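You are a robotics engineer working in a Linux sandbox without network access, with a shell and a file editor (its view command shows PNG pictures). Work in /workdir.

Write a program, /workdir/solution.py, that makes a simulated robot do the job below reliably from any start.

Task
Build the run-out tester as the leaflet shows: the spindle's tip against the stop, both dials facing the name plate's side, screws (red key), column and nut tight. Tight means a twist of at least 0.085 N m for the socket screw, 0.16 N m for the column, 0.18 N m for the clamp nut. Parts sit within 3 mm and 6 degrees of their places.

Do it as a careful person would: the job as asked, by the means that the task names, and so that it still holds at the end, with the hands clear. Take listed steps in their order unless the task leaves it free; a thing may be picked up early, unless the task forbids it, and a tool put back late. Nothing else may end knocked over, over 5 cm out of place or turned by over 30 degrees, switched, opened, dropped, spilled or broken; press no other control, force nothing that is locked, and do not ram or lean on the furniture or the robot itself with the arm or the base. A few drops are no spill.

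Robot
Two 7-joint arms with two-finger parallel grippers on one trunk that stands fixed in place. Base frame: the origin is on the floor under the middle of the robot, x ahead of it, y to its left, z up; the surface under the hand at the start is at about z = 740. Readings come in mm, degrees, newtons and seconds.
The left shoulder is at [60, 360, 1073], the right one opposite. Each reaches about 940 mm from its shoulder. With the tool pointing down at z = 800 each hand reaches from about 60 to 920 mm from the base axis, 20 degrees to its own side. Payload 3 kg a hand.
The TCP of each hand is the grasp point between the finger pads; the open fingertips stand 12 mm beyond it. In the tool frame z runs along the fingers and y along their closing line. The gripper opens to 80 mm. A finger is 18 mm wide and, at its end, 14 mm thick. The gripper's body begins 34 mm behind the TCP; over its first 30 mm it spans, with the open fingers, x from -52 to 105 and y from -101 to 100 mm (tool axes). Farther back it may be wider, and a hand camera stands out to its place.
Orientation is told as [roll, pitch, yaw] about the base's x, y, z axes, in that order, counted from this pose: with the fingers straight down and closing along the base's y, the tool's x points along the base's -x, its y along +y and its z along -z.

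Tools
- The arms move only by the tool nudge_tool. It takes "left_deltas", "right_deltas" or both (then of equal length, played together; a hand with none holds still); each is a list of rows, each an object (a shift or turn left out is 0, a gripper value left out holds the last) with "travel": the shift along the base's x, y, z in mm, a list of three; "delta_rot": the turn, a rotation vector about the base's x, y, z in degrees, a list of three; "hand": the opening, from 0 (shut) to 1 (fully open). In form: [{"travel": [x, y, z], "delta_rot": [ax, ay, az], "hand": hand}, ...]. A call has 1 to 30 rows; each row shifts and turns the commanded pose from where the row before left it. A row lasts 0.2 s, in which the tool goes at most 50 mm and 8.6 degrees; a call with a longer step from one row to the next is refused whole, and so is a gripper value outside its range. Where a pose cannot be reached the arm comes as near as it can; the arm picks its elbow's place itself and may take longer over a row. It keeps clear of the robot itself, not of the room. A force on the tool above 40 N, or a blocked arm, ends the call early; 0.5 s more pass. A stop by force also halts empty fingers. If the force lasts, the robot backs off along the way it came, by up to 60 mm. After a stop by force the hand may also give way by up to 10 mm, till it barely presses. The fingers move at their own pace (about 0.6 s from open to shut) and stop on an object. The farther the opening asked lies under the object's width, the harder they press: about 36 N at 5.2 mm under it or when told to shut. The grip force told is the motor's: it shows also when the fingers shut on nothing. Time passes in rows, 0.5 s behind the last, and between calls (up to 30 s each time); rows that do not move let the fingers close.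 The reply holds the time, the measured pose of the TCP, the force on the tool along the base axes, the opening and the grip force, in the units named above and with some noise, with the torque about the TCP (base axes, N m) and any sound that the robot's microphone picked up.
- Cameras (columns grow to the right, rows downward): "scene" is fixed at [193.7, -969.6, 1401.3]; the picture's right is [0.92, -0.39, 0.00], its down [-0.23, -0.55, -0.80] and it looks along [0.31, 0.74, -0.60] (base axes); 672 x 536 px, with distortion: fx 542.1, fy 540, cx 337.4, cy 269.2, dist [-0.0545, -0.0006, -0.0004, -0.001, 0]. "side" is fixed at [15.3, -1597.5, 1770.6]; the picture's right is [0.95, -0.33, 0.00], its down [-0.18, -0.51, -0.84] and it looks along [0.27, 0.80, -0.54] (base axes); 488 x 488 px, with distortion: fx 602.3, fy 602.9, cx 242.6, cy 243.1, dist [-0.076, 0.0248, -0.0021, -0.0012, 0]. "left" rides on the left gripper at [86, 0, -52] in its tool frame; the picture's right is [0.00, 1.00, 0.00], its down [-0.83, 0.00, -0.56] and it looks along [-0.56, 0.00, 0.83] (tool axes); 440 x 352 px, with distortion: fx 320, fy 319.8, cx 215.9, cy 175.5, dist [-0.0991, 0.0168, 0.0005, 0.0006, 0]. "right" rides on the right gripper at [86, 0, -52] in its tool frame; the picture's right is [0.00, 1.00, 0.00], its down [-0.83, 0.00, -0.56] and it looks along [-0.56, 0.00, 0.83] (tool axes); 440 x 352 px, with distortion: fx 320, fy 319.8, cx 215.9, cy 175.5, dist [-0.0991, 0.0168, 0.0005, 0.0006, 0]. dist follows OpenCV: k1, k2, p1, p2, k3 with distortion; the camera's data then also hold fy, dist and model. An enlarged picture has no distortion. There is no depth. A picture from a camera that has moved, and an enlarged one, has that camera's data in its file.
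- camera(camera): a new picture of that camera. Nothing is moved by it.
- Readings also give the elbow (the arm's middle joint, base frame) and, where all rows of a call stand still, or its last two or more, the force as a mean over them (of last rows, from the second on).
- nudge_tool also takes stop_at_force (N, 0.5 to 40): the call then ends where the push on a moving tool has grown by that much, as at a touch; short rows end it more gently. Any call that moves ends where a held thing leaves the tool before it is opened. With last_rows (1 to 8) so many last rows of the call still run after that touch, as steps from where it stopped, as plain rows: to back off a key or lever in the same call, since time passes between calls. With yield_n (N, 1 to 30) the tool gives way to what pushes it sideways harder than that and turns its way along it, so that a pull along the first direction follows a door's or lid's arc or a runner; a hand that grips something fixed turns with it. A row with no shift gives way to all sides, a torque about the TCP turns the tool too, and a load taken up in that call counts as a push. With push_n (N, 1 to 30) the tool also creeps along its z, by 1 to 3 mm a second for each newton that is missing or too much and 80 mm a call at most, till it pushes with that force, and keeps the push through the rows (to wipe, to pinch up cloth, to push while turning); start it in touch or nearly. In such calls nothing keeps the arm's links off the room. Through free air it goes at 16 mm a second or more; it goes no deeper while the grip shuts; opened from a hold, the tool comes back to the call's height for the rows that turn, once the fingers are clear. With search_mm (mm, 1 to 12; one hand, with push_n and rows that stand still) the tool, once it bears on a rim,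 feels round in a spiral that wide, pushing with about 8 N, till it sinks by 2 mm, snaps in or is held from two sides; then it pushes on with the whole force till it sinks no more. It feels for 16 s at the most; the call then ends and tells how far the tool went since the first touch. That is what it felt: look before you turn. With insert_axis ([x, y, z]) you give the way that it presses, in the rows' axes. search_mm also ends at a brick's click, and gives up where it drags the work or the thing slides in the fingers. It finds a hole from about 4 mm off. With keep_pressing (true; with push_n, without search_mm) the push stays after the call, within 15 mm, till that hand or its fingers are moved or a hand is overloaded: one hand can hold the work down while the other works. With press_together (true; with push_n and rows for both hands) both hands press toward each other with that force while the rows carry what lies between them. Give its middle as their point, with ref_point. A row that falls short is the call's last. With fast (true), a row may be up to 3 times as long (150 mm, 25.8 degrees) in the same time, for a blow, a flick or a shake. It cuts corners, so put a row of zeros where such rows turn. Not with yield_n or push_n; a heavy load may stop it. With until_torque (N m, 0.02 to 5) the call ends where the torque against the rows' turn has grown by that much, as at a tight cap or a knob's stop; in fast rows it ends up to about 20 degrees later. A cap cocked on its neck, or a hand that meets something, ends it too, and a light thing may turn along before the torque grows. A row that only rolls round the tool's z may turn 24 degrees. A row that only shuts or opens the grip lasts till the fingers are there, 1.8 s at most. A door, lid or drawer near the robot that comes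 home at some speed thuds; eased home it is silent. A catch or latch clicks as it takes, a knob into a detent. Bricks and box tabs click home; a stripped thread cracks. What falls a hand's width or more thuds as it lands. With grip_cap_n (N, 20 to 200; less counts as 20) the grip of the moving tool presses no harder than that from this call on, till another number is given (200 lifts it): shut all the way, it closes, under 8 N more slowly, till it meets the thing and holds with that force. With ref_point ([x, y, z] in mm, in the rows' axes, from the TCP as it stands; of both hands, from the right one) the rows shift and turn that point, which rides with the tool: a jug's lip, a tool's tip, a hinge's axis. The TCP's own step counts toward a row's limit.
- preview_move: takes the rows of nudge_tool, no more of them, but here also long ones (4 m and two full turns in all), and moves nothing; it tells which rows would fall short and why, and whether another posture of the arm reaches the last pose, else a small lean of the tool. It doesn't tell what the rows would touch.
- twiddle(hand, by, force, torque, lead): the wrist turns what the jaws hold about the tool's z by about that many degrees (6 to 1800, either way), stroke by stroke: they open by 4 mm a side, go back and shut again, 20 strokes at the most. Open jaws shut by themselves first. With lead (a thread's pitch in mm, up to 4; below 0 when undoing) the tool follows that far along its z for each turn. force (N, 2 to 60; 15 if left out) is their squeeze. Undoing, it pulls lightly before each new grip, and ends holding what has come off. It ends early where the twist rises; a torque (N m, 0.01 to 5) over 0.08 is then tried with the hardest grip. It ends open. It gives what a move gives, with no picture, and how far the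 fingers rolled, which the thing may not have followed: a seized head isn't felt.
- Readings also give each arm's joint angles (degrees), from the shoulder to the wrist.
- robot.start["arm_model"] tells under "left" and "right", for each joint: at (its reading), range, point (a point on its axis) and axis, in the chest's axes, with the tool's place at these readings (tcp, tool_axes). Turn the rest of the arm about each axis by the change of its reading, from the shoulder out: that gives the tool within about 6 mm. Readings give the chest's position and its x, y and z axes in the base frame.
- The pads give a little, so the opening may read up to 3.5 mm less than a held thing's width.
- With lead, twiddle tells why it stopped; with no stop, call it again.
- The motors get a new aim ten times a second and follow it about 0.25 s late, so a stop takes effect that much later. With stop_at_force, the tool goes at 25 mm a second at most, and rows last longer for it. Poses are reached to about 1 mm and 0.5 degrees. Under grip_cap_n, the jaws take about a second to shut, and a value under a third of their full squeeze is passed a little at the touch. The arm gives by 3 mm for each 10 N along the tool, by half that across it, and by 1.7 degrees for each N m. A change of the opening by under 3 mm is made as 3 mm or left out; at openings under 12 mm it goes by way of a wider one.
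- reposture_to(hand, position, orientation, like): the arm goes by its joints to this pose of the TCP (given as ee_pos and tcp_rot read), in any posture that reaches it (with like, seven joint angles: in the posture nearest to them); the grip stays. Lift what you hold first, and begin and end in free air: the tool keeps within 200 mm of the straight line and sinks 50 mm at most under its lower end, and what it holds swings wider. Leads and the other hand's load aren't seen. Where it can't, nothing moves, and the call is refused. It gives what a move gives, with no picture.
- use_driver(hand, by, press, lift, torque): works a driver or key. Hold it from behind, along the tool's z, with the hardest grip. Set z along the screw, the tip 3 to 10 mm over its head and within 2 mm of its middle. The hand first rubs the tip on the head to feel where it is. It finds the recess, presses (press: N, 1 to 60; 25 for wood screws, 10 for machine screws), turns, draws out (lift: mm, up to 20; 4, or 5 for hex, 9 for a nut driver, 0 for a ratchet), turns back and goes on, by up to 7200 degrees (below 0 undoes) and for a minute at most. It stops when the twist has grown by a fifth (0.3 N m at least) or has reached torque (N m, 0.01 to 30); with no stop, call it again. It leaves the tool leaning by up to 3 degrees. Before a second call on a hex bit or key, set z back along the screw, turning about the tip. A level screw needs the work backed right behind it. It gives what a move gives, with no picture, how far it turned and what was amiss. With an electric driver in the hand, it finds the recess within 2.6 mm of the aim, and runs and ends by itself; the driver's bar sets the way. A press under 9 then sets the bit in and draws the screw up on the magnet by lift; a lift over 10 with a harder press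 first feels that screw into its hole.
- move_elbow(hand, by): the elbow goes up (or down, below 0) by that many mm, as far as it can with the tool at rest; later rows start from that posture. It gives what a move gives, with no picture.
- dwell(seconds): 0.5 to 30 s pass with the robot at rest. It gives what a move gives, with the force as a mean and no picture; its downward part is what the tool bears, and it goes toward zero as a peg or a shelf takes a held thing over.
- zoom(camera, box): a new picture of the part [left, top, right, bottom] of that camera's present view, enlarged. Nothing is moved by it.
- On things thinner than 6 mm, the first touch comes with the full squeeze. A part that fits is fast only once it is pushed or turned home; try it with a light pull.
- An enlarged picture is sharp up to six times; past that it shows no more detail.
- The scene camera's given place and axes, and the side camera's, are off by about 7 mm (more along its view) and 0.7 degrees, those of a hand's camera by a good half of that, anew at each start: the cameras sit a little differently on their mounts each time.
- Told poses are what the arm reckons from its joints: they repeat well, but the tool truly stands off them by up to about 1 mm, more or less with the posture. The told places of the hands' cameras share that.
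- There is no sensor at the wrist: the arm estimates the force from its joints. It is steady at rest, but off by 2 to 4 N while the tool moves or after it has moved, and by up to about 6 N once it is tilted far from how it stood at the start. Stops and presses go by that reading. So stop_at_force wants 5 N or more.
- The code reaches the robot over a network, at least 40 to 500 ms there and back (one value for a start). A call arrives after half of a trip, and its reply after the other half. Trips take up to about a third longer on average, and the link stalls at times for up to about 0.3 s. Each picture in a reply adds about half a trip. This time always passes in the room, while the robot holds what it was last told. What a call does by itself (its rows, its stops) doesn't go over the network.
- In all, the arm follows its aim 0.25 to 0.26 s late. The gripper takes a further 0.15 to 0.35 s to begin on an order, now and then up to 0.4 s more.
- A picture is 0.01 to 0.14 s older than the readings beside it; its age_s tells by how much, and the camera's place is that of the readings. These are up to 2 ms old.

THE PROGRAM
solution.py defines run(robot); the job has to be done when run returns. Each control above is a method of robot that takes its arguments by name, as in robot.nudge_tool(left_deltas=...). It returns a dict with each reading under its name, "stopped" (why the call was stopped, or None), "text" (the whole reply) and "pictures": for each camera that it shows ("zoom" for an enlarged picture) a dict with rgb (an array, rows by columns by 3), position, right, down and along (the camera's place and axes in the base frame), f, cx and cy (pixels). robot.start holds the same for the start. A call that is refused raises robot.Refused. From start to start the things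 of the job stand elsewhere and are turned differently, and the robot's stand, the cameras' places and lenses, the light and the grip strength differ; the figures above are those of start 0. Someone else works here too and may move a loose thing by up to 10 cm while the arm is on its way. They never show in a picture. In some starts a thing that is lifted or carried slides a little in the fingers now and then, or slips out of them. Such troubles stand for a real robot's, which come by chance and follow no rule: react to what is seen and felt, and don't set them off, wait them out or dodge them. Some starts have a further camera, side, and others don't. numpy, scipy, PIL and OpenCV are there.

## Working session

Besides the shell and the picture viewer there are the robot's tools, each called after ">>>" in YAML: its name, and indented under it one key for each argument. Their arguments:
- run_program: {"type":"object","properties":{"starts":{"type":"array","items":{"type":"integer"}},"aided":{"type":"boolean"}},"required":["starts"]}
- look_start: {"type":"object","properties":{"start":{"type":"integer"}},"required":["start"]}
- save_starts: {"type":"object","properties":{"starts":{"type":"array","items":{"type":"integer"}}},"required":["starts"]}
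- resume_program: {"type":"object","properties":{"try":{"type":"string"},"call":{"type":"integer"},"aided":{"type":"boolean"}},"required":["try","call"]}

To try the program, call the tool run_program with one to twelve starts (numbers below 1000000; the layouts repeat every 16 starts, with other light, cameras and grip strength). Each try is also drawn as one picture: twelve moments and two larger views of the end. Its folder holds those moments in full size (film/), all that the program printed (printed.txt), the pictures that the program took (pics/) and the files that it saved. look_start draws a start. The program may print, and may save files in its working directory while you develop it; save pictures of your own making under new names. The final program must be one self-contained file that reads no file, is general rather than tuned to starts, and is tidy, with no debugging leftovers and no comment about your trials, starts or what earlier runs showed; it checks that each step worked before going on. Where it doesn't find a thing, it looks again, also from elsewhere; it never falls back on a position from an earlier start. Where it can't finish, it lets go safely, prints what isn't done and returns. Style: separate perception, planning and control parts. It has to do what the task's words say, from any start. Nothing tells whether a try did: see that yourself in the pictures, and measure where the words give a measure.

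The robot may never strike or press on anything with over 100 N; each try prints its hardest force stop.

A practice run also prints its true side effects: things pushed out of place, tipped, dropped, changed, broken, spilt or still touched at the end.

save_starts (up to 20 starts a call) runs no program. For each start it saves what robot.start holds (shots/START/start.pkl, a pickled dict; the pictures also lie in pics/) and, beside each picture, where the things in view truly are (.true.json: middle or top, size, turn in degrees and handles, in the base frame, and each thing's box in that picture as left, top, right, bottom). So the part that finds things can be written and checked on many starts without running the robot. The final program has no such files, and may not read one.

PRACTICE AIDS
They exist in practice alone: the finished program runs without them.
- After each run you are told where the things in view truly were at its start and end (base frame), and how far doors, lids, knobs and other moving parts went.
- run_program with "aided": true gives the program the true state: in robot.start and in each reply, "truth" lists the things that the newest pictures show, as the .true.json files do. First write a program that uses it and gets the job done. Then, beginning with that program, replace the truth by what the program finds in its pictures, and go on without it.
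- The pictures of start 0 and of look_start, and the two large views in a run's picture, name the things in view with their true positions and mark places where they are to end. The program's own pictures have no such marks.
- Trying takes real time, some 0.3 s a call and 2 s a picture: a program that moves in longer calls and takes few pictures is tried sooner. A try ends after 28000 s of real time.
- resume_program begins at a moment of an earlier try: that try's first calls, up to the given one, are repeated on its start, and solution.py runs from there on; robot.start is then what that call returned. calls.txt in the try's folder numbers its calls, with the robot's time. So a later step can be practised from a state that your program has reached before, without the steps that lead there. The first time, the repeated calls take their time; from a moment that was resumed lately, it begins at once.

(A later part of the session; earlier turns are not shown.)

```bash
cd /workdir && wc -l src/*.py dev/*.py && ls runs | tail -20; cat /tmp/free.txt | tail
```

```text
    11 src/00_head.py
   291 src/10_geometry.py
   150 src/20_models.py
   215 src/30_view.py
   113 src/35_fit.py
   353 src/40_search.py
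   111 src/50_kinematics.py
   130 src/55_world.py
   302 src/60_grasps.py
    92 src/70_control.py
   106 src/75_motion.py
   274 src/80_looking.py
   109 src/85_handling.py
     6 dev/build.py
    36 dev/collect.py
    17 dev/dbg.py
    72 dev/debug.py
    37 dev/lib.py
   124 dev/measure.py
    32 dev/mini.py
    17 dev/mont.py
    13 dev/show.py
    37 dev/t_fix.py
    25 dev/t_plan.py
    23 dev/why.py
    10 dev/x_survey.py
    17 dev/x_vee.py
  2723 total
007_start20
007_start21
007_start22
007_start23
008_start24
008_start25
008_start26
008_start27
008_start28
008_start29
008_start30
008_start31
009_start32
009_start34
009_start38
009_start39
010_start32
010_start34
010_start39
010_start45
Mem:            3984        1245        2615          13         344        2739
Swap:              0           0           0
USER       PID %CPU %MEM    VSZ   RSS TTY      STAT START   TIME COMMAND
root         1  0.2  0.4  69764 16680 ?        S<Ll 07:40   0:16 /process_api --firecracker-init --addr 0.0.0.0:2024 --max-ws-buffer-size 32768 --block-local-connections --log-vsock-port 5002 --control-vsock-port 5001 --listen-vsock-port 2024 --tcp-readiness-only --auth-required
```

```bash
cd /workdir && cat src/00_head.py src/10_geometry.py src/20_models.py
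```

```text
"""Builds the run-out tester with two arms and their hand cameras."""

import contextlib
import itertools
from dataclasses import dataclass, field
from functools import cached_property, lru_cache

import cv2
import numpy as np
from scipy.spatial import ConvexHull, cKDTree
from scipy.spatial.transform import Rotation
# ======================================================================================
# Geometry: poses are 4 x 4 matrices, lengths millimetres, angles degrees
# ======================================================================================

X, Y, Z = np.eye(3)


def unit(v):
    v = np.asarray(v, float)
    return v / np.maximum(np.linalg.norm(v, axis=-1, keepdims=True), 1e-12)


def turn(axis, degrees):
    """The rotation matrix of a turn about an axis."""
    return cv2.Rodrigues(unit(axis) * np.radians(degrees))[0]


def aligning(a, b):
    """The smallest rotation that takes the direction a to b."""
    axis = np.cross(unit(a), unit(b))
    return turn(axis if np.linalg.norm(axis) > 1e-9 else frame(a, X)[:, 0], angle_between(a, b))


def rotvec(R):
    return Rotation.from_matrix(R).as_rotvec(degrees=True)


def angle_between(a, b):
    return float(np.degrees(np.arccos(np.clip(unit(a) @ unit(b), -1, 1))))


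def pose(p=(0, 0, 0), R=None):
    T = np.eye(4)
    T[:3, 3] = p
    if R is not None:
        T[:3, :3] = R
    return T


def spin(axis, degrees):
    """The pose that is only a turn."""
    return pose(R=turn(axis, degrees))


def frame(z, x):
    """The rotation whose z axis is z and whose x axis is as near to x as can be."""
    z = unit(z)
    x = np.asarray(x, float) - z * (z @ x)
    if np.linalg.norm(x) < 1e-6:
        x = np.cross(z, X if abs(z[0]) < 0.9 else Y)
    x = unit(x)
    return np.column_stack([x, np.cross(z, x), z])


def inverse(T):
    return pose(-T[:3, :3].T @ T[:3, 3], T[:3, :3].T)


def apply(T, points):
    return np.asarray(points, float) @ T[:3, :3].T + T[:3, 3]


def shifted(T, d):
    """The pose moved by d along the base's axes."""
    return pose(T[:3, 3] + d, T[:3, :3])


def backed(T, distance):
    """The pose moved back along its own z axis."""
    return shifted(T, -distance * T[:3, 2])


def twisted(T, step, about):
    """The pose moved by step[:3] and turned by step[3:] (radians) about a point."""
    R = cv2.Rodrigues(np.asarray(step[3:], float))[0]
    return pose(R @ (T[:3, 3] - about) + about + step[:3], R @ T[:3, :3])


def gap(A, B):
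    """The distance and the angle between two poses."""
    cosine = (np.trace(A[:3, :3].T @ B[:3, :3]) - 1) / 2
    return float(np.linalg.norm(A[:3, 3] - B[:3, 3])), float(np.degrees(np.arccos(np.clip(cosine, -1, 1))))


def heading(v):
    return float(np.degrees(np.arctan2(v[1], v[0])))


def rectangle(xs, ys, z):
    return np.array([[xs[0], ys[0], z], [xs[1], ys[0], z], [xs[1], ys[1], z], [xs[0], ys[1], z]], float)


def thinned(points, step):
    """One point for each cell of a grid."""
    return points[np.unique(np.floor(points / step).astype(int), axis=0, return_index=True)[1]]


def scatter(triangles, count):
    """Points spread evenly over triangles, and the number of the triangle that each lies on."""
    a, b, c = triangles.transpose(1, 0, 2)
    areas = np.cumsum(np.linalg.norm(np.cross(b - a, c - a), axis=1))
    k = np.arange(count) + 0.5
    on = np.searchsorted(areas, k / count * areas[-1])
    u, v = np.sqrt(k * 0.754878 % 1)[:, None], (k * 0.569840 % 1)[:, None]
    return a[on] * (1 - u) + b[on] * u * (1 - v) + c[on] * u * v, on


class Shape:
    """A rigid thing: edges and coloured spots for the cameras, convex solids for sight lines and room."""

    FACETS = 14

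    def __init__(self, spacing, colour):
        self.spacing, self.colour = spacing, colour
        self.points, self.tangents = np.zeros((0, 3)), np.zeros((0, 3))
        self.limb_centres, self.limb_axes, self.limb_radii = np.zeros((0, 3)), np.zeros((0, 3)), np.zeros(0)
        self.planes, self.first_plane = np.zeros((0, 4)), []
        self.solids, self.holes = [], []

    def paint(self, colour):
        """Sets the colour of the solids that are added next."""
        self.colour = colour
        return self

    def _steps(self, length, least=1):
        n = max(least, int(round(length / self.spacing)))
        return (np.arange(n) + 0.5) / n

    def _edge(self, points, tangents):
        self.points = np.vstack([self.points, points])
        self.tangents = np.vstack([self.tangents, np.broadcast_to(tangents, np.shape(points))])

    def solid(self, corners):
        hull = ConvexHull(corners)
        self.first_plane.append(len(self.planes))
        self.planes = np.vstack([self.planes, np.unique(hull.equations.round(4), axis=0)])
        self.solids.append((hull, self.colour))
        return self

    def line(self, a, b):
        a, b = np.asarray(a, float), np.asarray(b, float)
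        self._edge(a + np.outer(self._steps(np.linalg.norm(b - a)), b - a), unit(b - a))
        return self

    def loop(self, corners):
        for a, b in zip(corners, np.roll(corners, -1, axis=0)):
            self.line(a, b)
        return self

    def circle(self, centre, radius, axis=Z):
        R = frame(axis, X)
        a = 2 * np.pi * self._steps(2 * np.pi * radius, least=12)
        self._edge(centre + radius * (np.outer(np.cos(a), R[:, 0]) + np.outer(np.sin(a), R[:, 1])),
                   np.outer(-np.sin(a), R[:, 0]) + np.outer(np.cos(a), R[:, 1]))
        return self

    def prism(self, outline, along, pieces=None):
        """An outline swept along a vector; pieces lists its convex parts by corner numbers."""
        outline = np.asarray(outline, float)
        self.loop(outline).loop(outline + along)
        for corner in outline:
            self.line(corner, corner + along)
        for piece in pieces or [range(len(outline))]:
            self.solid(np.vstack([outline[list(piece)], outline[list(piece)] + along]))
        return self

    def box(self, xs, ys, zs):
        return self.prism(rectangle(xs, ys, zs[0]), Z * (zs[1] - zs[0]))

    def turned(self, *sections, centre=(0, 0, 0), axis=Z):
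        """Coaxial cylinders, each as (radius, from, to, chamfer at from, chamfer at to)."""
        R, centre = frame(axis, X), np.asarray(centre, float)
        a = 2 * np.pi * np.arange(self.FACETS) / self.FACETS
        ring = np.outer(np.cos(a), R[:, 0]) + np.outer(np.sin(a), R[:, 1])
        for radius, z0, z1, c0, c1 in sections:
            for r, z in ((radius - c0 / 2, z0 + c0 / 2), (radius - c1 / 2, z1 - c1 / 2)):
                self.circle(centre + z * R[:, 2], r, axis)
            rims = [(radius - c0, z0), (radius, z0 + c0), (radius, z1 - c1), (radius - c1, z1)]
            self.solid(np.vstack([centre + z * R[:, 2] + r * ring for r, z in rims]))
            self.sides(centre + (z0 + c0) * R[:, 2], centre + (z1 - c1) * R[:, 2], radius)
        return self

    def sides(self, a, b, radius):
        """The two outlines of a cylinder from a to b, which depend on where it is seen from."""
        centres = a + np.outer(self._steps(np.linalg.norm(b - a)), b - a)
        for side in (radius, -radius):
            self.limb_centres = np.vstack([self.limb_centres, centres])
            self.limb_axes = np.vstack([self.limb_axes, np.tile(unit(b - a), (len(centres), 1))])
            self.limb_radii = np.append(self.limb_radii, np.full(len(centres), side))
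        return self

    def rounded_box(self, xs, ys, zs, radius):
        inner = np.array(list(itertools.product(*((low + radius, high - radius) for low, high in (xs, ys, zs)))))
        for a, b in itertools.combinations(inner, 2):
            if np.count_nonzero(a - b) == 1:
                self.sides(a, b, radius)
        ways = unit([way for way in itertools.product((-1, 0, 1), repeat=3) if any(way)])
        return self.solid((inner[:, None] + radius * ways).reshape(-1, 3))

    def hole(self, centre, radius):
        self.holes.append((np.asarray(centre, float), radius))
        return self.circle(self.holes[-1][0], radius)

    @cached_property
    def corners(self):
        return np.vstack([hull.points[hull.vertices] for hull, _ in self.solids])

    @cached_property
    def centre(self):
        return (self.corners.min(0) + self.corners.max(0)) / 2

    @cached_property
    def radius(self):
        return float(np.linalg.norm(self.corners - self.centre, axis=1).max())

    @cached_property
    def skin(self):
        """Points along the edges of all solids."""
        step = 2.0 if self.radius < 100 else 4.0
        lines = [self.corners]
        for hull, _ in self.solids:
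            for face, neighbours in enumerate(hull.neighbors):
                for k, other in enumerate(neighbours):
                    if other > face and hull.equations[face, :3] @ hull.equations[other, :3] < 0.999:
                        a, b = hull.points[np.delete(hull.simplices[face], k)]
                        lines.append(np.linspace(a, b, int(np.linalg.norm(b - a) / step) + 2))
        return thinned(np.vstack(lines), 0.8 * step)

    @cached_property
    def bottoms(self):
        """The directions, in the shape's axes, that point down when it lies at rest."""
        weight = np.average([hull.points[hull.vertices].mean(0) for hull, _ in self.solids], axis=0,
                            weights=[hull.volume for hull, _ in self.solids])
        faces = ConvexHull(self.corners).equations
        feet = weight - faces[:, :3] * (faces[:, :3] @ weight + faces[:, 3])[:, None]
        return faces[(feet @ faces[:, :3].T + faces[:, 3]).max(axis=1) < 1e-3, :3]

    @cached_property
    def spots(self):
        """Spots on the outside: their places, normals and colours, and the area that each stands for."""
        triangles = np.vstack([hull.points[hull.simplices] for hull, _ in self.solids])
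        normals = np.vstack([hull.equations[:, :3] for hull, _ in self.solids])
        colours = np.concatenate([np.full(len(hull.simplices), colour) for hull, colour in self.solids])
        points, on = scatter(triangles, 360)
        outside = self.distance(points + 0.1 * normals[on]) > 0.05
        area = sum(hull.area for hull, _ in self.solids) / len(points)
        return points[outside], normals[on][outside], colours[on][outside], area

    def outline(self, eye, stride=1):
        """The edge points that show from eye, with their tangents; the sides of cylinders included."""
        ray = eye - self.limb_centres
        ray -= self.limb_axes * np.sum(ray * self.limb_axes, axis=1, keepdims=True)
        sine = np.clip(np.abs(self.limb_radii) / (np.linalg.norm(ray, axis=1) + 1e-9), 0, 1)[:, None]
        ray = unit(ray)
        limbs = (self.limb_centres + np.abs(self.limb_radii)[:, None] * sine * ray
                 + self.limb_radii[:, None] * np.sqrt(1 - sine ** 2) * np.cross(self.limb_axes, ray))
        points = np.vstack([self.points, limbs])[::stride]
        tangents = np.vstack([self.tangents, self.limb_axes])[::stride]
        seen = ~self.hides(points, eye) & (np.abs(np.sum(unit(eye - points) * tangents, axis=1)) < 0.96)
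        return points[seen], tangents[seen]

    def face(self, eye):
        """The spots that show from eye, with their colours and the areas that they cover."""
        points, normals, colours, area = self.spots
        facing = np.sum(unit(eye - points) * normals, axis=1)
        seen = facing > 0.1
        seen[seen] = ~self.hides(points[seen], eye)
        return points[seen], colours[seen], area * facing[seen]

    def halo(self, eye, points, tangents, width):
        """Points a little outside the silhouette, beside those of the edge points that lie on it."""
        aside = width * unit(np.cross(points - eye, tangents))
        beside = np.vstack([points + aside, points - aside])
        return beside[~self.hides(beside + unit(beside - eye) * 2 * self.radius, eye, -0.6 * width)]

    def hides(self, points, eye, shrink=0.15, near=0.0):
        """Which points lie in or behind this shape as seen from eye; the first mm before eye are clear."""
        eye = eye + near * unit(points - eye)
        normals = self.planes[:, :3].astype(np.float32)
        depth = -(points.astype(np.float32) @ normals.T + (self.planes[:, 3] + shrink).astype(np.float32))
        slope = (eye - points).astype(np.float32) @ normals.T
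        slope[np.abs(slope) < 1e-6] = 1e-6
        t = depth / slope
        enter = np.maximum.reduceat(np.where(slope < 0, t, 0), self.first_plane, axis=1)
        leave = np.minimum.reduceat(np.where(slope > 0, t, 1), self.first_plane, axis=1)
        return (leave > enter).any(axis=1)

    def distance(self, points):
        """A lower bound of the points' distance from the shape, negative inside."""
        d = points @ self.planes[:, :3].T + self.planes[:, 3]
        return np.maximum.reduceat(d, self.first_plane, axis=1).min(axis=1)
# ======================================================================================
# Models: the kit, its surroundings and the hand. A part's z axis points up once it is built in
# ======================================================================================

DARK, LIGHT, GREEN, GOLD, BLUE, RED, WOOD, BENCH, GREY = COLOURS = range(9)
SOFT = -1       # stands for the colour of cloth, which may be brushed

TABLE_Z, BOARD_Z, BASE_Z = 740.0, 750.0, 762.0
POCKET_XS, POCKET_DEPTH, VEE_Y, SCREW_Y = (-50.0, 38.0), 5.0, -22.0, -51.0
COLUMN_XY, ROD_XY, STOP_XY = (-6.0, 48.0), (-6.0, 14.0), (-72.5, VEE_Y)


def base_shape():
    shape = Shape(3, GREY).box((-100, 100), (-75, 75), (-14, 0)).box((-104, 104), (-79, 79), (-22, -14))
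    shape.spacing = 1.5
    for x in POCKET_XS:
        shape.loop(rectangle((x - 7.3, x + 7.3), (-60.3, -6.7), 0))
    for xy, radius in ((COLUMN_XY, 4.9), (ROD_XY, 4.1), (STOP_XY, 4.1)):
        shape.hole((*xy, 0), radius)
    return shape


def vee_board_shape():
    shape = Shape(4, WOOD).box((-135, 135), (-155, 155), (-10, 0))
    shape.box((-110, 110), (11, 39), (0, 20.5)).box((60, 110), (-104, -76), (0, 50))
    for x, ys in itertools.product((-50, 34), ((94, 104.5), (115.5, 126))):
        shape.box((x - 4, x + 4), ys, (0, 25))
    shape.spacing = 2
    return shape.hole((-85, 25, 20.5), 3.3).hole((-35, 25, 20.5), 3.3)


def gauge_board_shape():
    shape = Shape(4, WOOD).box((-135, 135), (-155, 155), (-10, 0))
    shape.box((-110, 110), (96.5, 124.5), (0, 46)).box((50, 110), (2, 38), (0, 16.5))
    for x in (-86.5, -20):
        shape.box((x - 4, x + 4), (-135, -50.5), (0, 10))
    shape.spacing = 2
    for x, y, radius, height in ((0, 20, 8, 12), (-70, 20, 3.5, 5), (80.5, -90.5, 3.5, 5)):
        shape.turned((radius, 0, height, 0, 0), centre=(x, y, 0))
    for centre, radius in (((-70, 110.5, 46), 4.5), ((0, 110.5, 46), 4.5), ((80, 20, 16.5), 5.4)):
        shape.hole(centre, radius)
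    return shape


def leaflet_shape():
    sheet = rectangle((-210, 210), (0, 297), 0) @ turn(X, 63).T
    return Shape(8, GREY).loop(sheet).solid(np.vstack([sheet, rectangle((-210, 210), (0, 135), 0)]))


def vee_shape():
    profile = [(15, 0), (15, 34), (7, 34), (0, 27), (-7, 34), (-15, 34), (-15, 9.4), (-38, 9.4), (-38, 0)]
    shape = Shape(1.2, GREEN).prism([(-7, y, z) for y, z in profile], X * 14, [(0, 1, 2, 3), (0, 3, 4, 5, 6), (0, 6, 7, 8)])
    return shape.circle(np.array([0, -29, 9.4]), 3.3).circle(np.array([0, -29, 0]), 3.3)


def arm_shape():
    outline = [(-16, 16), (16, 16), (16, -60), (36, -60), (36, -80), (-36, -80), (-36, -60), (-16, -60)]
    shape = Shape(2, BLUE).prism([(x, y, 0) for x, y in outline], Z * 12, [(0, 1, 2, 7), (3, 4, 5, 6)])
    for (x, y, radius), z in itertools.product(((0, 0, 9.3), (0, -34, 4.3), (-23, -70, 4.2), (23, -70, 4.2)), (0, 12)):
        shape.circle(np.array([x, y, z]), radius)
    return shape


def dial_shape():
    shape = Shape(1.5, LIGHT).turned((20, -9, 6.6, 0.7, 0), (18.8, 8.5, 9.2, 0, 0), axis=-Y)
    shape.turned((7, -26, -19, 0.4, 0), (4, -48, -26, 0.8, 0), (1.6, -68, -48, 1, 0))
    return shape.paint(DARK).turned((21, 6.6, 9, 0, 0.4), axis=-Y).turned((3.25, 19.5, 28, 0, 0.5))


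def key_shape():
    return Shape(2, RED).rounded_box((-33, 33), (-7.5, 7.5), (97, 112), 4).paint(DARK).turned((2.6, 0, 97, 0, 0))


def ring_shape(colour, bore, *sections):
    shape = Shape(1.2, colour).turned(*sections)
    return shape.circle(Z * sections[0][1], bore).circle(Z * sections[-1][2], bore)


@dataclass(eq=False)
class Kind:
    """A sort of thing. round: alike all round its z axis; flip: an axis about which half a turn changes nothing."""
    name: str
    shape: Shape
    colour: int
    count: int = 1
    round: bool = False
    flip: np.ndarray = None

    def likenesses(self, T):
        """The poses that look just like T, the most upright first; turns of a round thing are left out."""
        if self.flip is None:
            return [T]
        flipped = T @ pose(self.shape.centre) @ spin(self.flip, 180) @ pose(-self.shape.centre)
        return [T, flipped] if T[2, 2] >= flipped[2, 2] - 1e-9 else [flipped, T]


BASE = Kind("base", base_shape(), GREY)
VEE_BOARD = Kind("vee board", vee_board_shape(), WOOD)
GAUGE_BOARD = Kind("gauge board", gauge_board_shape(), WOOD)
LEAFLET = Kind("leaflet", leaflet_shape(), GREY)
VEE = Kind("vee block", vee_shape(), GREEN, count=2)
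SCREW = Kind("socket screw", Shape(0.7, DARK).turned((2.85, 0, 16, 0.8, 0), (4.95, 16, 22, 0.3, 0.5)),
             DARK, count=2, round=True)
KEY = Kind("key", key_shape(), RED, flip=Z)
ROD = Kind("guide rod", Shape(1.5, LIGHT).turned((4, 0, 100, 1, 1)), LIGHT, round=True, flip=X)
STOP = Kind("end stop", Shape(1.2, GOLD).turned((4, 0, 14, 1, 0), (6, 14, 52, 0, 0.8)), GOLD, round=True)
SPINDLE = Kind("spindle", Shape(1.5, LIGHT).turned((4, 0, 114, 1, 0), (5.9, 114, 140, 0.5, 1)), LIGHT, round=True)
COLUMN = Kind("column", Shape(1.5, LIGHT).turned((4.8, -12.5, 0, 1, 0), (14.3, 0, 12, 0.7, 0.7), (9, 12, 73, 0, 1),
                                                 (3.8, 73, 94, 0, 1)), LIGHT, round=True)
SLEEVE = Kind("sleeve", ring_shape(DARK, 9.4, (14, 0, 50, 0.6, 0.6)), DARK, round=True, flip=X)
ARM = Kind("gauge arm", arm_shape(), BLUE, flip=Y)
WASHER = Kind("washer", ring_shape(GOLD, 4.4, (14, 0, 8, 0.6, 0.6)), GOLD, round=True, flip=X)
NUT = Kind("clamp nut", ring_shape(DARK, 4.1, (10, 0, 5, 0.5, 0), (16.2, 5, 20, 0.7, 0.7)), DARK, round=True)
DIAL = Kind("dial", dial_shape(), LIGHT, count=2)
PARTS = (ARM, KEY, VEE, STOP, WASHER, DIAL, COLUMN, SPINDLE, ROD, SLEEVE, NUT, SCREW)
HOME = {kind: VEE_BOARD if kind in (VEE, SCREW, KEY, ROD, STOP, SPINDLE) else GAUGE_BOARD for kind in PARTS}

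# Where the boards hold a part when it is stowed.
HOLDERS = {
    KEY: [(VEE_BOARD, pose((85, -90, 0)))],
    ROD: [(VEE_BOARD, pose((85, 25, 0)))],
    STOP: [(VEE_BOARD, pose((25, 25, 6)))],
    SPINDLE: [(VEE_BOARD, pose((-70, 110, 20), frame(X, Y)))],
    SCREW: [(VEE_BOARD, pose((x, 25, 4.5))) for x in (-85, -35)],
    ARM: [(GAUGE_BOARD, pose((-20, -92.5, 10), turn(Z, -90)))],
    COLUMN: [(GAUGE_BOARD, pose((80, 20, 16.5)))],
    DIAL: [(GAUGE_BOARD, pose((x, 110.5, 72), turn(Z, yaw))) for x in (-70, 0) for yaw in (0, 180)],
}


def hand_shape(opening):
    """The gripper, its camera and the last link, in the tool's frame."""
    return hand_kind(round(opening)).shape


@lru_cache(maxsize=None)
def hand_kind(opening):
    shape = Shape(3, DARK)
    for sign in (-1, 1):
        def slab(half_x, inner, outer, z):
            return rectangle((-half_x, half_x), (sign * (opening / 2 + inner), sign * (opening / 2 + outer)), z)
        shape.solid(np.vstack([slab(6.5, 0, 13, 12), slab(9, 0, 14.5, 9.5), slab(9, 0, 14.5, -6)]))
        shape.solid(np.vstack([slab(9, 6, 14.5, -6), slab(10.5, 16, 26, -23)]))
        shape.solid(np.vstack([slab(10.5, 11, 26, -23), slab(10.5, 11, 26, -34)]))
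    shape.box((-21, 21), (-102, 102), (-100, -34)).box((-52, -21), (-15, 15), (-100, -40))
    shape.solid(np.array([(x, y, z) for y in (-14, 14) for x, z in ((90, -46), (112, -68), (96, -83), (73, -62))]))
    shape.solid(np.array([(x, y, z) for y in (-7, 7) for x, z in ((21, -89), (21, -104), (80, -66), (85, -78))]))
    shape.turned((46, -215, -100, 0, 0)).box((-15, 15), (-104, -60), (-122, -100))
    shape.solid(np.vstack([rectangle((0, 100), (-32, 32), z) for z in (-148, -110)]) @ turn(Z, 135).T)
    return Kind("hand", shape, DARK)
```

```bash
cd /workdir && cat src/30_view.py src/35_fit.py
```

```text
# ======================================================================================
# Perception: pictures
# ======================================================================================

PIXEL_ORIGIN = 0.5
EDGE_CONTRAST = 5.0
DIRECTIONS = 8


@dataclass(eq=False)
class Thing:
    """Something in the room. T is its pose, or None while its place is not known."""
    kind: Kind
    T: np.ndarray = None
    score: float = 0.0

    @property
    def shape(self):
        return self.kind.shape

    @property
    def centre(self):
        return apply(self.T, self.shape.centre)


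def ramp(x, low, high):
    return np.clip((x - low) / (high - low), 0, 1)


def colour_norm(d):
    """The size of a colour difference, with hue counting more than brightness."""
    grey = d.mean(axis=-1)
    return np.sqrt(grey ** 2 + 1.5 * ((d - grey[..., None]) ** 2).sum(axis=-1))


def edge_quality(along, across):
    """From 0 to 1: how surely a change of colour along a normal is an edge with that normal."""
    clean = np.maximum(along - 0.7 * across - 1.0, 0)
    return clean ** 2 / (clean ** 2 + EDGE_CONTRAST ** 2) * (0.7 + 0.3 * clean / (clean + 25))


def tints(rgb, blur):
    """Redness, greenness and brightness on a log scale; shade changes only the last."""
    r, g, b = np.moveaxis(np.log(cv2.GaussianBlur(rgb.astype(np.float32), (0, 0), blur) + 4), -1, 0)
    return np.stack([r - b, g - (r + b) / 2, (r + g + b) / 3], axis=-1)


class Camera:
    """What is learnt about a hand's camera: its offset from the told place, and the bench's tint in it."""

    def __init__(self):
        self.mount = np.eye(4)
        self.bench = np.zeros(3, np.float32)

    def balance(self, rgb):
        """Finds the bench's tint in a wide picture: it is common there, and so is the boards' redder one."""
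        t = tints(rgb, 1.5).reshape(-1, 3)
        counts, reds, greens = np.histogram2d(t[:, 0], t[:, 1], (80, 60), ((-0.4, 1.2), (-0.25, 0.35)))
        counts = cv2.GaussianBlur(counts, (0, 0), 1.5)
        both = counts[:-18] * np.sqrt(counts[18:])
        i, j = np.unravel_index(both.argmax(), both.shape)
        near = (np.abs(t[:, 0] - reds[i]) < 0.07) & (np.abs(t[:, 1] - greens[j]) < 0.035)
        self.bench = np.median(t[near], axis=0)


class View:
    """One picture with its camera. blockers are the robot's hands, as things."""

    def __init__(self, picture, camera, blockers=()):
        self.rgb, self.camera, self.blockers = np.asarray(picture["rgb"]), camera, list(blockers)
        u, _, vt = np.linalg.svd(np.column_stack([picture["right"], picture["down"], picture["along"]]))
        self.told = pose(picture["position"], u @ vt)
        self.f = np.array([picture["f"], picture.get("fy", picture["f"])], float)
        self.c = np.array([picture["cx"], picture["cy"]], float)
        self.dist = np.asarray(picture.get("dist", np.zeros(5)), float)
        self.size = np.array(self.rgb.shape[1::-1])
        self.tones = np.sqrt(cv2.GaussianBlur(self.rgb.astype(np.float32), (0, 0), 0.7) + 6) * 16
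        self.place()

    def place(self, correction=np.eye(4)):
        self.T = correction @ self.told @ self.camera.mount
        self.eye = self.T[:3, 3]

    def project(self, points):
        """Pixel positions of base-frame points; points behind the camera land far outside."""
        q = (points - self.eye) @ self.T[:3, :3]
        z = np.maximum(q[..., 2], 1e-3)
        x, y = q[..., 0] / z, q[..., 1] / z
        if self.dist.any():
            k1, k2, p1, p2, _ = self.dist
            r2 = np.minimum(x * x + y * y, 1.5)
            g = 1 + r2 * (k1 + r2 * k2)
            x, y = x * g + 2 * p1 * x * y + p2 * (r2 + 2 * x * x), y * g + p1 * (r2 + 2 * y * y) + 2 * p2 * x * y
        return np.clip(np.stack([x, y], axis=-1) * self.f + self.c - PIXEL_ORIGIN, -9999, 9999)

    def rays(self, pixels):
        K = np.array([[self.f[0], 0, self.c[0]], [0, self.f[1], self.c[1]], [0, 0, 1]])
        pixels = np.asarray(pixels, float).reshape(-1, 1, 2) + PIXEL_ORIGIN
        xy = cv2.undistortPoints(pixels, K, self.dist)[:, 0]
        return unit(np.column_stack([xy, np.ones(len(xy))]) @ self.T[:3, :3].T)

    def on_level(self, pixels, z):
        """Where the sight lines of pixels meet a level plane."""
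        rays = self.rays(pixels)
        return self.eye + rays * ((z - self.eye[2]) / np.minimum(rays[:, 2], -1e-3))[:, None]

    def inside(self, pixels, margin=0):
        return ((pixels >= margin) & (pixels <= self.size - 1 - margin)).all(axis=-1)

    def scale(self, point):
        """Pixels per millimetre at a point."""
        return self.f[0] / max((point - self.eye) @ self.T[:3, 2], 1.0)

    def sees(self, points, others=()):
        """Which points are in the picture and not behind the hands or other things."""
        seen = self.inside(self.project(points), 3)
        if seen.any():
            middle = points.mean(0)
            spread = np.linalg.norm(points - middle, axis=1).max()
            sight = unit(self.eye - middle)
            for thing, shrink in [(t, -1.0) for t in self.blockers] + [(t, 0.7) for t in others]:
                off = thing.centre - middle
                if seen.any() and np.linalg.norm(off - sight * max(off @ sight, 0)) < spread + thing.shape.radius:
                    back = inverse(thing.T)
                    seen[seen] = ~thing.shape.hides(apply(back, points[seen]), apply(back, self.eye), shrink, 30.0)
        return seen

    def silhouette(self, things, grow=0):
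        """A mask of the pixels that things cover, grown or shrunk by some pixels."""
        mask = np.zeros(self.size[::-1], np.uint8)
        for thing in things:
            for hull, _ in thing.shape.solids:
                corners = apply(thing.T, hull.points[hull.vertices])
                corners = corners[(corners - self.eye) @ self.T[:3, 2] > 25]
                if len(corners) > 2:
                    cv2.fillConvexPoly(mask, cv2.convexHull(np.rint(self.project(corners)).astype(np.int32)), 1)
        kernel = np.ones((2 * abs(int(grow)) + 1,) * 2, np.uint8)
        return (cv2.dilate if grow > 0 else cv2.erode)(mask, kernel).astype(bool)

    def colours(self, boards=()):
        """For each pixel and each colour, from 0 to 1: how much the pixel is of that colour."""
        red, green, bright = np.moveaxis(tints(self.rgb, 0.9 if self.dist.any() else 1.4) - self.camera.bench, -1, 0)
        wooden = self.silhouette(boards, -2)
        maps = np.zeros((*red.shape, len(COLOURS)), np.float32)
        maps[..., GREEN] = ramp(green - 0.15 * red, 0.12, 0.32) * ramp(-red, -0.4, -0.1)
        maps[..., GOLD] = ramp(green, 0.04, 0.14) * ramp(red, 0.35, 0.7)
        maps[..., BLUE] = ramp(-red, 0.45, 0.75) * (1 - maps[..., GREEN])
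        maps[..., RED] = ramp(-green, 0.2, 0.4) * ramp(red, 0.3, 0.6)
        plain = np.clip(1 - maps.sum(axis=-1), 0, 1)
        neutral = plain * np.where(wooden, ramp(-red, -0.38, -0.15), ramp(-red - green, 0.04, 0.15))
        maps[..., WOOD] = plain * ramp(red, 0.2, 0.38)
        maps[..., BENCH] = np.clip(plain - neutral - maps[..., WOOD], 0, 1) * ramp(bright, -1.2, -0.8)
        maps[..., GREY] = neutral
        maps[..., LIGHT] = np.maximum(neutral * ramp(bright, -1.0, -0.5), plain * ramp(bright, 0.5, 0.7))
        maps[..., DARK] = plain * ramp(-bright, 0.3, 0.7) * np.maximum(neutral, 0.6 * ramp(-bright, 1.2, 1.9))
        return maps

    def contrast(self, pixels, normals, reach, step):
        """Edge strength along the normals, from -reach to reach steps, and across them."""
        offsets = np.arange(-reach - 1, reach + 2) * step
        across = normals[:, ::-1] * (1, -1)
        image = self.tones if step <= 1 else cv2.GaussianBlur(self.tones, (0, 0), 0.5 * step)
        lanes = [sample(image, (pixels + across * side * step)[:, None] + offsets[None, :, None] * normals[:, None])
                 for side in (-1, 0, 1)]
        mean = sum(lanes) / 3
        return colour_norm(mean[:, 2:] - mean[:, :-2]), colour_norm(lanes[2] - lanes[0])[:, 1:-1]


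def sample(image, pixels):
    """An image's values at a grid of pixel positions."""
    u, v = pixels[..., 0].astype(np.float32), pixels[..., 1].astype(np.float32)
    planes = [image[..., i:i + 4] for i in range(0, image.shape[2], 4)] if image.ndim == 3 else [image]
    return np.dstack([cv2.remap(np.ascontiguousarray(plane), u, v, cv2.INTER_LINEAR, borderMode=cv2.BORDER_REPLICATE)
                      for plane in planes])


class Patch:
    """A view redrawn on a plane through the pose T, with res mm to a cell.

    layers holds, for each edge direction and then for each colour, how well each cell shows it."""

    def __init__(self, view, colours, covered, T, res, half):
        self.view, self.T, self.res, self.half = view, T, res, np.broadcast_to(half, 2)
        u, v = np.meshgrid(*(np.arange(-n, n + 1) * res for n in self.half))
        self.points = apply(T, np.dstack([u, v, 0 * u]))
        pixels = view.project(self.points)
        blur = 0.4 * res * view.scale(T[:3, 3])
        soften = lambda image: cv2.GaussianBlur(image, (0, 0), blur) if blur > 0.7 else image
        self.valid = view.inside(pixels, 1) & (sample(covered.astype(np.float32), pixels)[..., 0] < 0.5)
        tones = sample(soften(view.tones), pixels)
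        gain = 0.25 * max(1.0, 0.4 / blur) ** 0.7
        du, dv = (gain * cv2.Sobel(tones, cv2.CV_32F, *order) for order in ((1, 0), (0, 1)))
        angles = np.pi * np.arange(DIRECTIONS) / DIRECTIONS
        along = np.stack([colour_norm(du * np.float32(np.cos(a)) + dv * np.float32(np.sin(a))) for a in angles])
        strongest = along.max(axis=0)
        ridge = ramp(strongest / (cv2.blur(strongest, (5, 5)) + 1), 0.8, 1.3)
        edges = ridge * edge_quality(0.7 * along, np.roll(along, DIRECTIONS // 2, axis=0))
        edges = [0.3 * e + 0.7 * cv2.dilate(e, np.ones((3, 3), np.uint8)) for e in edges]
        self.layers = np.concatenate([edges, np.moveaxis(sample(soften(colours), pixels), -1, 0)])
        self.blank(~self.valid)

    def blank(self, cells):
        self.valid &= ~cells
        self.layers[:, cells] = 0.25

    def cells(self, points):
        """Where the sight lines of points cross the patch, in cells from its middle."""
        back = inverse(self.T)
        eye, points = apply(back, self.view.eye), apply(back, points)
        return (eye[:2] + (points[..., :2] - eye[:2]) * eye[2] / (eye[2] - points[..., 2:])) / self.res


def direction_layer(along):
    """The layer that shows edges which run along these 2D vectors."""
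    return np.rint(np.arctan2(along[..., 0], -along[..., 1]) * DIRECTIONS / np.pi).astype(int) % DIRECTIONS
# ======================================================================================
# Perception: the fit of a thing's edges to pictures
# ======================================================================================

class Matches:
    """The picture edges that lie within reach (mm) of a thing's edge points in one view."""

    def __init__(self, view, thing, reach, others=(), stride=1):
        self.view, T = view, thing.T
        local, tangents = thing.shape.outline(apply(inverse(T), view.eye), stride)
        points = apply(T, local)
        seen = view.sees(points, [other for other in others if other is not thing])
        self.local, points, tangents = local[seen], points[seen], tangents[seen] @ T[:3, :3].T
        self.count, self.share = len(points), seen.mean() if len(seen) else 0.0
        if self.count < 4:
            return
        self.scale = view.scale(points.mean(0))
        self.reach = max(2.0, reach * self.scale)
        self.pixels = view.project(points)
        self.normals = unit(view.project(points + 0.1 * tangents) - self.pixels)[:, ::-1] * (1, -1)
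        step = max(1.0, self.reach / 8, self.scale / 4)
        steps = int(np.ceil(self.reach / step)) + 1
        strength, across = view.contrast(self.pixels, self.normals, steps, step)
        before, middle, after = strength[:, :-2], strength[:, 1:-1], strength[:, 2:]
        fine = 0.5 * (before - after) / np.minimum(before - 2 * middle + after, -1e-6)
        self.offsets = (np.arange(1 - steps, steps) + np.clip(fine, -0.5, 0.5)) * step
        self.quality = ((middle >= before) & (middle > after)) * edge_quality(middle, across[:, 1:-1])

    def residuals(self, T):
        """For each point: the way to the likeliest edge in pixels, and the weight of that edge."""
        moved = np.sum((self.view.project(apply(T, self.local)) - self.pixels) * self.normals, axis=1)
        ways = self.offsets - moved[:, None]
        weights = self.quality / (1 + (ways / (0.6 * self.reach)) ** 2) ** 2
        best = weights.argmax(axis=1)[:, None]
        return np.take_along_axis(ways, best, 1)[:, 0], np.take_along_axis(weights, best, 1)[:, 0]

    def jacobian(self, T, about):
        """How the points move along their normals with a small shift and turn about a point."""
        points = apply(T, self.local)
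        q = (points - self.view.eye) @ self.view.T[:3, :3]
        n = self.normals * self.view.f / q[:, 2:]
        g = np.column_stack([n, -np.sum(n * q[:, :2], axis=1) / q[:, 2]]) @ self.view.T[:3, :3].T
        return np.hstack([g, np.cross(points - about, g)])

    @property
    def trust(self):
        """The weight of one pixel of residual: neighbouring points err together, and so do the models."""
        return 0.25 / (0.4 ** 2 + (0.15 * self.scale) ** 2 + (0.12 * self.reach) ** 2)


@dataclass
class Prior:
    """A belief that a pose is near T: the doubts (mm, degrees) along and about the axes R, at the point held."""
    T: np.ndarray
    shift: tuple = (50, 50, 50)
    turn: tuple = (90, 90, 90)
    R: np.ndarray = field(default_factory=lambda: np.eye(3))
    held: np.ndarray = None

    def pull(self, T, pivot):
        """The stiffness, and the pull back to the belief, for a pose that turns about its own point pivot."""
        held = pivot if self.held is None else apply(inverse(self.T), self.held)
        H, lever = np.zeros((6, 6)), np.eye(6)
        H[:3, :3] = self.R / np.square(self.shift) @ self.R.T
        H[3:, 3:] = self.R / np.radians(self.turn) ** 2 @ self.R.T
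        lever[:3, 3:] = np.cross(T[:3, :3] @ (held - pivot), np.eye(3))
        back = np.concatenate([apply(self.T, held) - apply(T, held), np.radians(rotvec(self.T[:3, :3] @ T[:3, :3].T))])
        return lever.T @ H @ lever, lever.T @ H @ back


def lying_flat(T):
    return Prior(T, (50, 50, 0.4), (0.05, 0.05, 90))


def fit(things, views, reaches, others=(), priors=None, cameras=(), stride=1):
    """Moves things, and the mounts of the cameras named, until their edges match the views."""
    priors = priors or [Prior(thing.T) for thing in things]
    size = 6 * (len(things) + len(cameras))
    block = lambda i: slice(6 * i, 6 * i + 6)
    for reach in reaches:
        matches = [(i, Matches(view, thing, reach, others, stride)) for i, thing in enumerate(things) for view in views]
        for _ in range(3):
            H, g = np.zeros((size, size)), np.zeros(size)
            for i, m in matches:
                if m.count >= 4:
                    T = things[i].T
                    J = np.zeros((m.count, size))
                    J[:, block(i)] = m.jacobian(T, things[i].centre)
                    if m.view.camera in cameras:
                        J[:, block(len(things) + cameras.index(m.view.camera))] = \
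                            -m.jacobian(T, m.view.eye) @ np.kron(np.eye(2), m.view.T[:3, :3])
                    ways, weights = m.residuals(T)
                    H += J.T @ (J * (m.trust * stride * weights)[:, None])
                    g += J.T @ (m.trust * stride * weights * ways)
            pulls = [prior.pull(thing.T, thing.shape.centre) for thing, prior in zip(things, priors)]
            pulls += [Prior(np.eye(4), (5, 5, 5), (0.5, 0.5, 0.5)).pull(camera.mount, 0 * Z) for camera in cameras]
            for i, (stiffness, pull) in enumerate(pulls):
                H[block(i), block(i)] += stiffness + np.diag([0.05] * 3 + [10.0] * 3)
                g[block(i)] += pull
            steps = np.linalg.solve(H, g).reshape(-1, 6)
            for thing, step in zip(things, steps):
                thing.T = twisted(thing.T, step, thing.centre)
            for camera, step in zip(cameras, steps[len(things):]):
                camera.mount = camera.mount @ twisted(np.eye(4), step, 0 * Z)
            for view in views if cameras else ():
                view.place()


def edge_score(thing, views, others=(), stride=1):
    """From 0 to 1: how well the edges that should show do show; and how many views' worth of them that is."""
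    matches = [m for m in (Matches(view, thing, 1.2, others, stride) for view in views) if m.count >= 4]
    shares = [m.share for m in matches]
    return sum(m.share * m.residuals(thing.T)[1].mean() for m in matches) / max(sum(shares), 1e-9), sum(shares)
```

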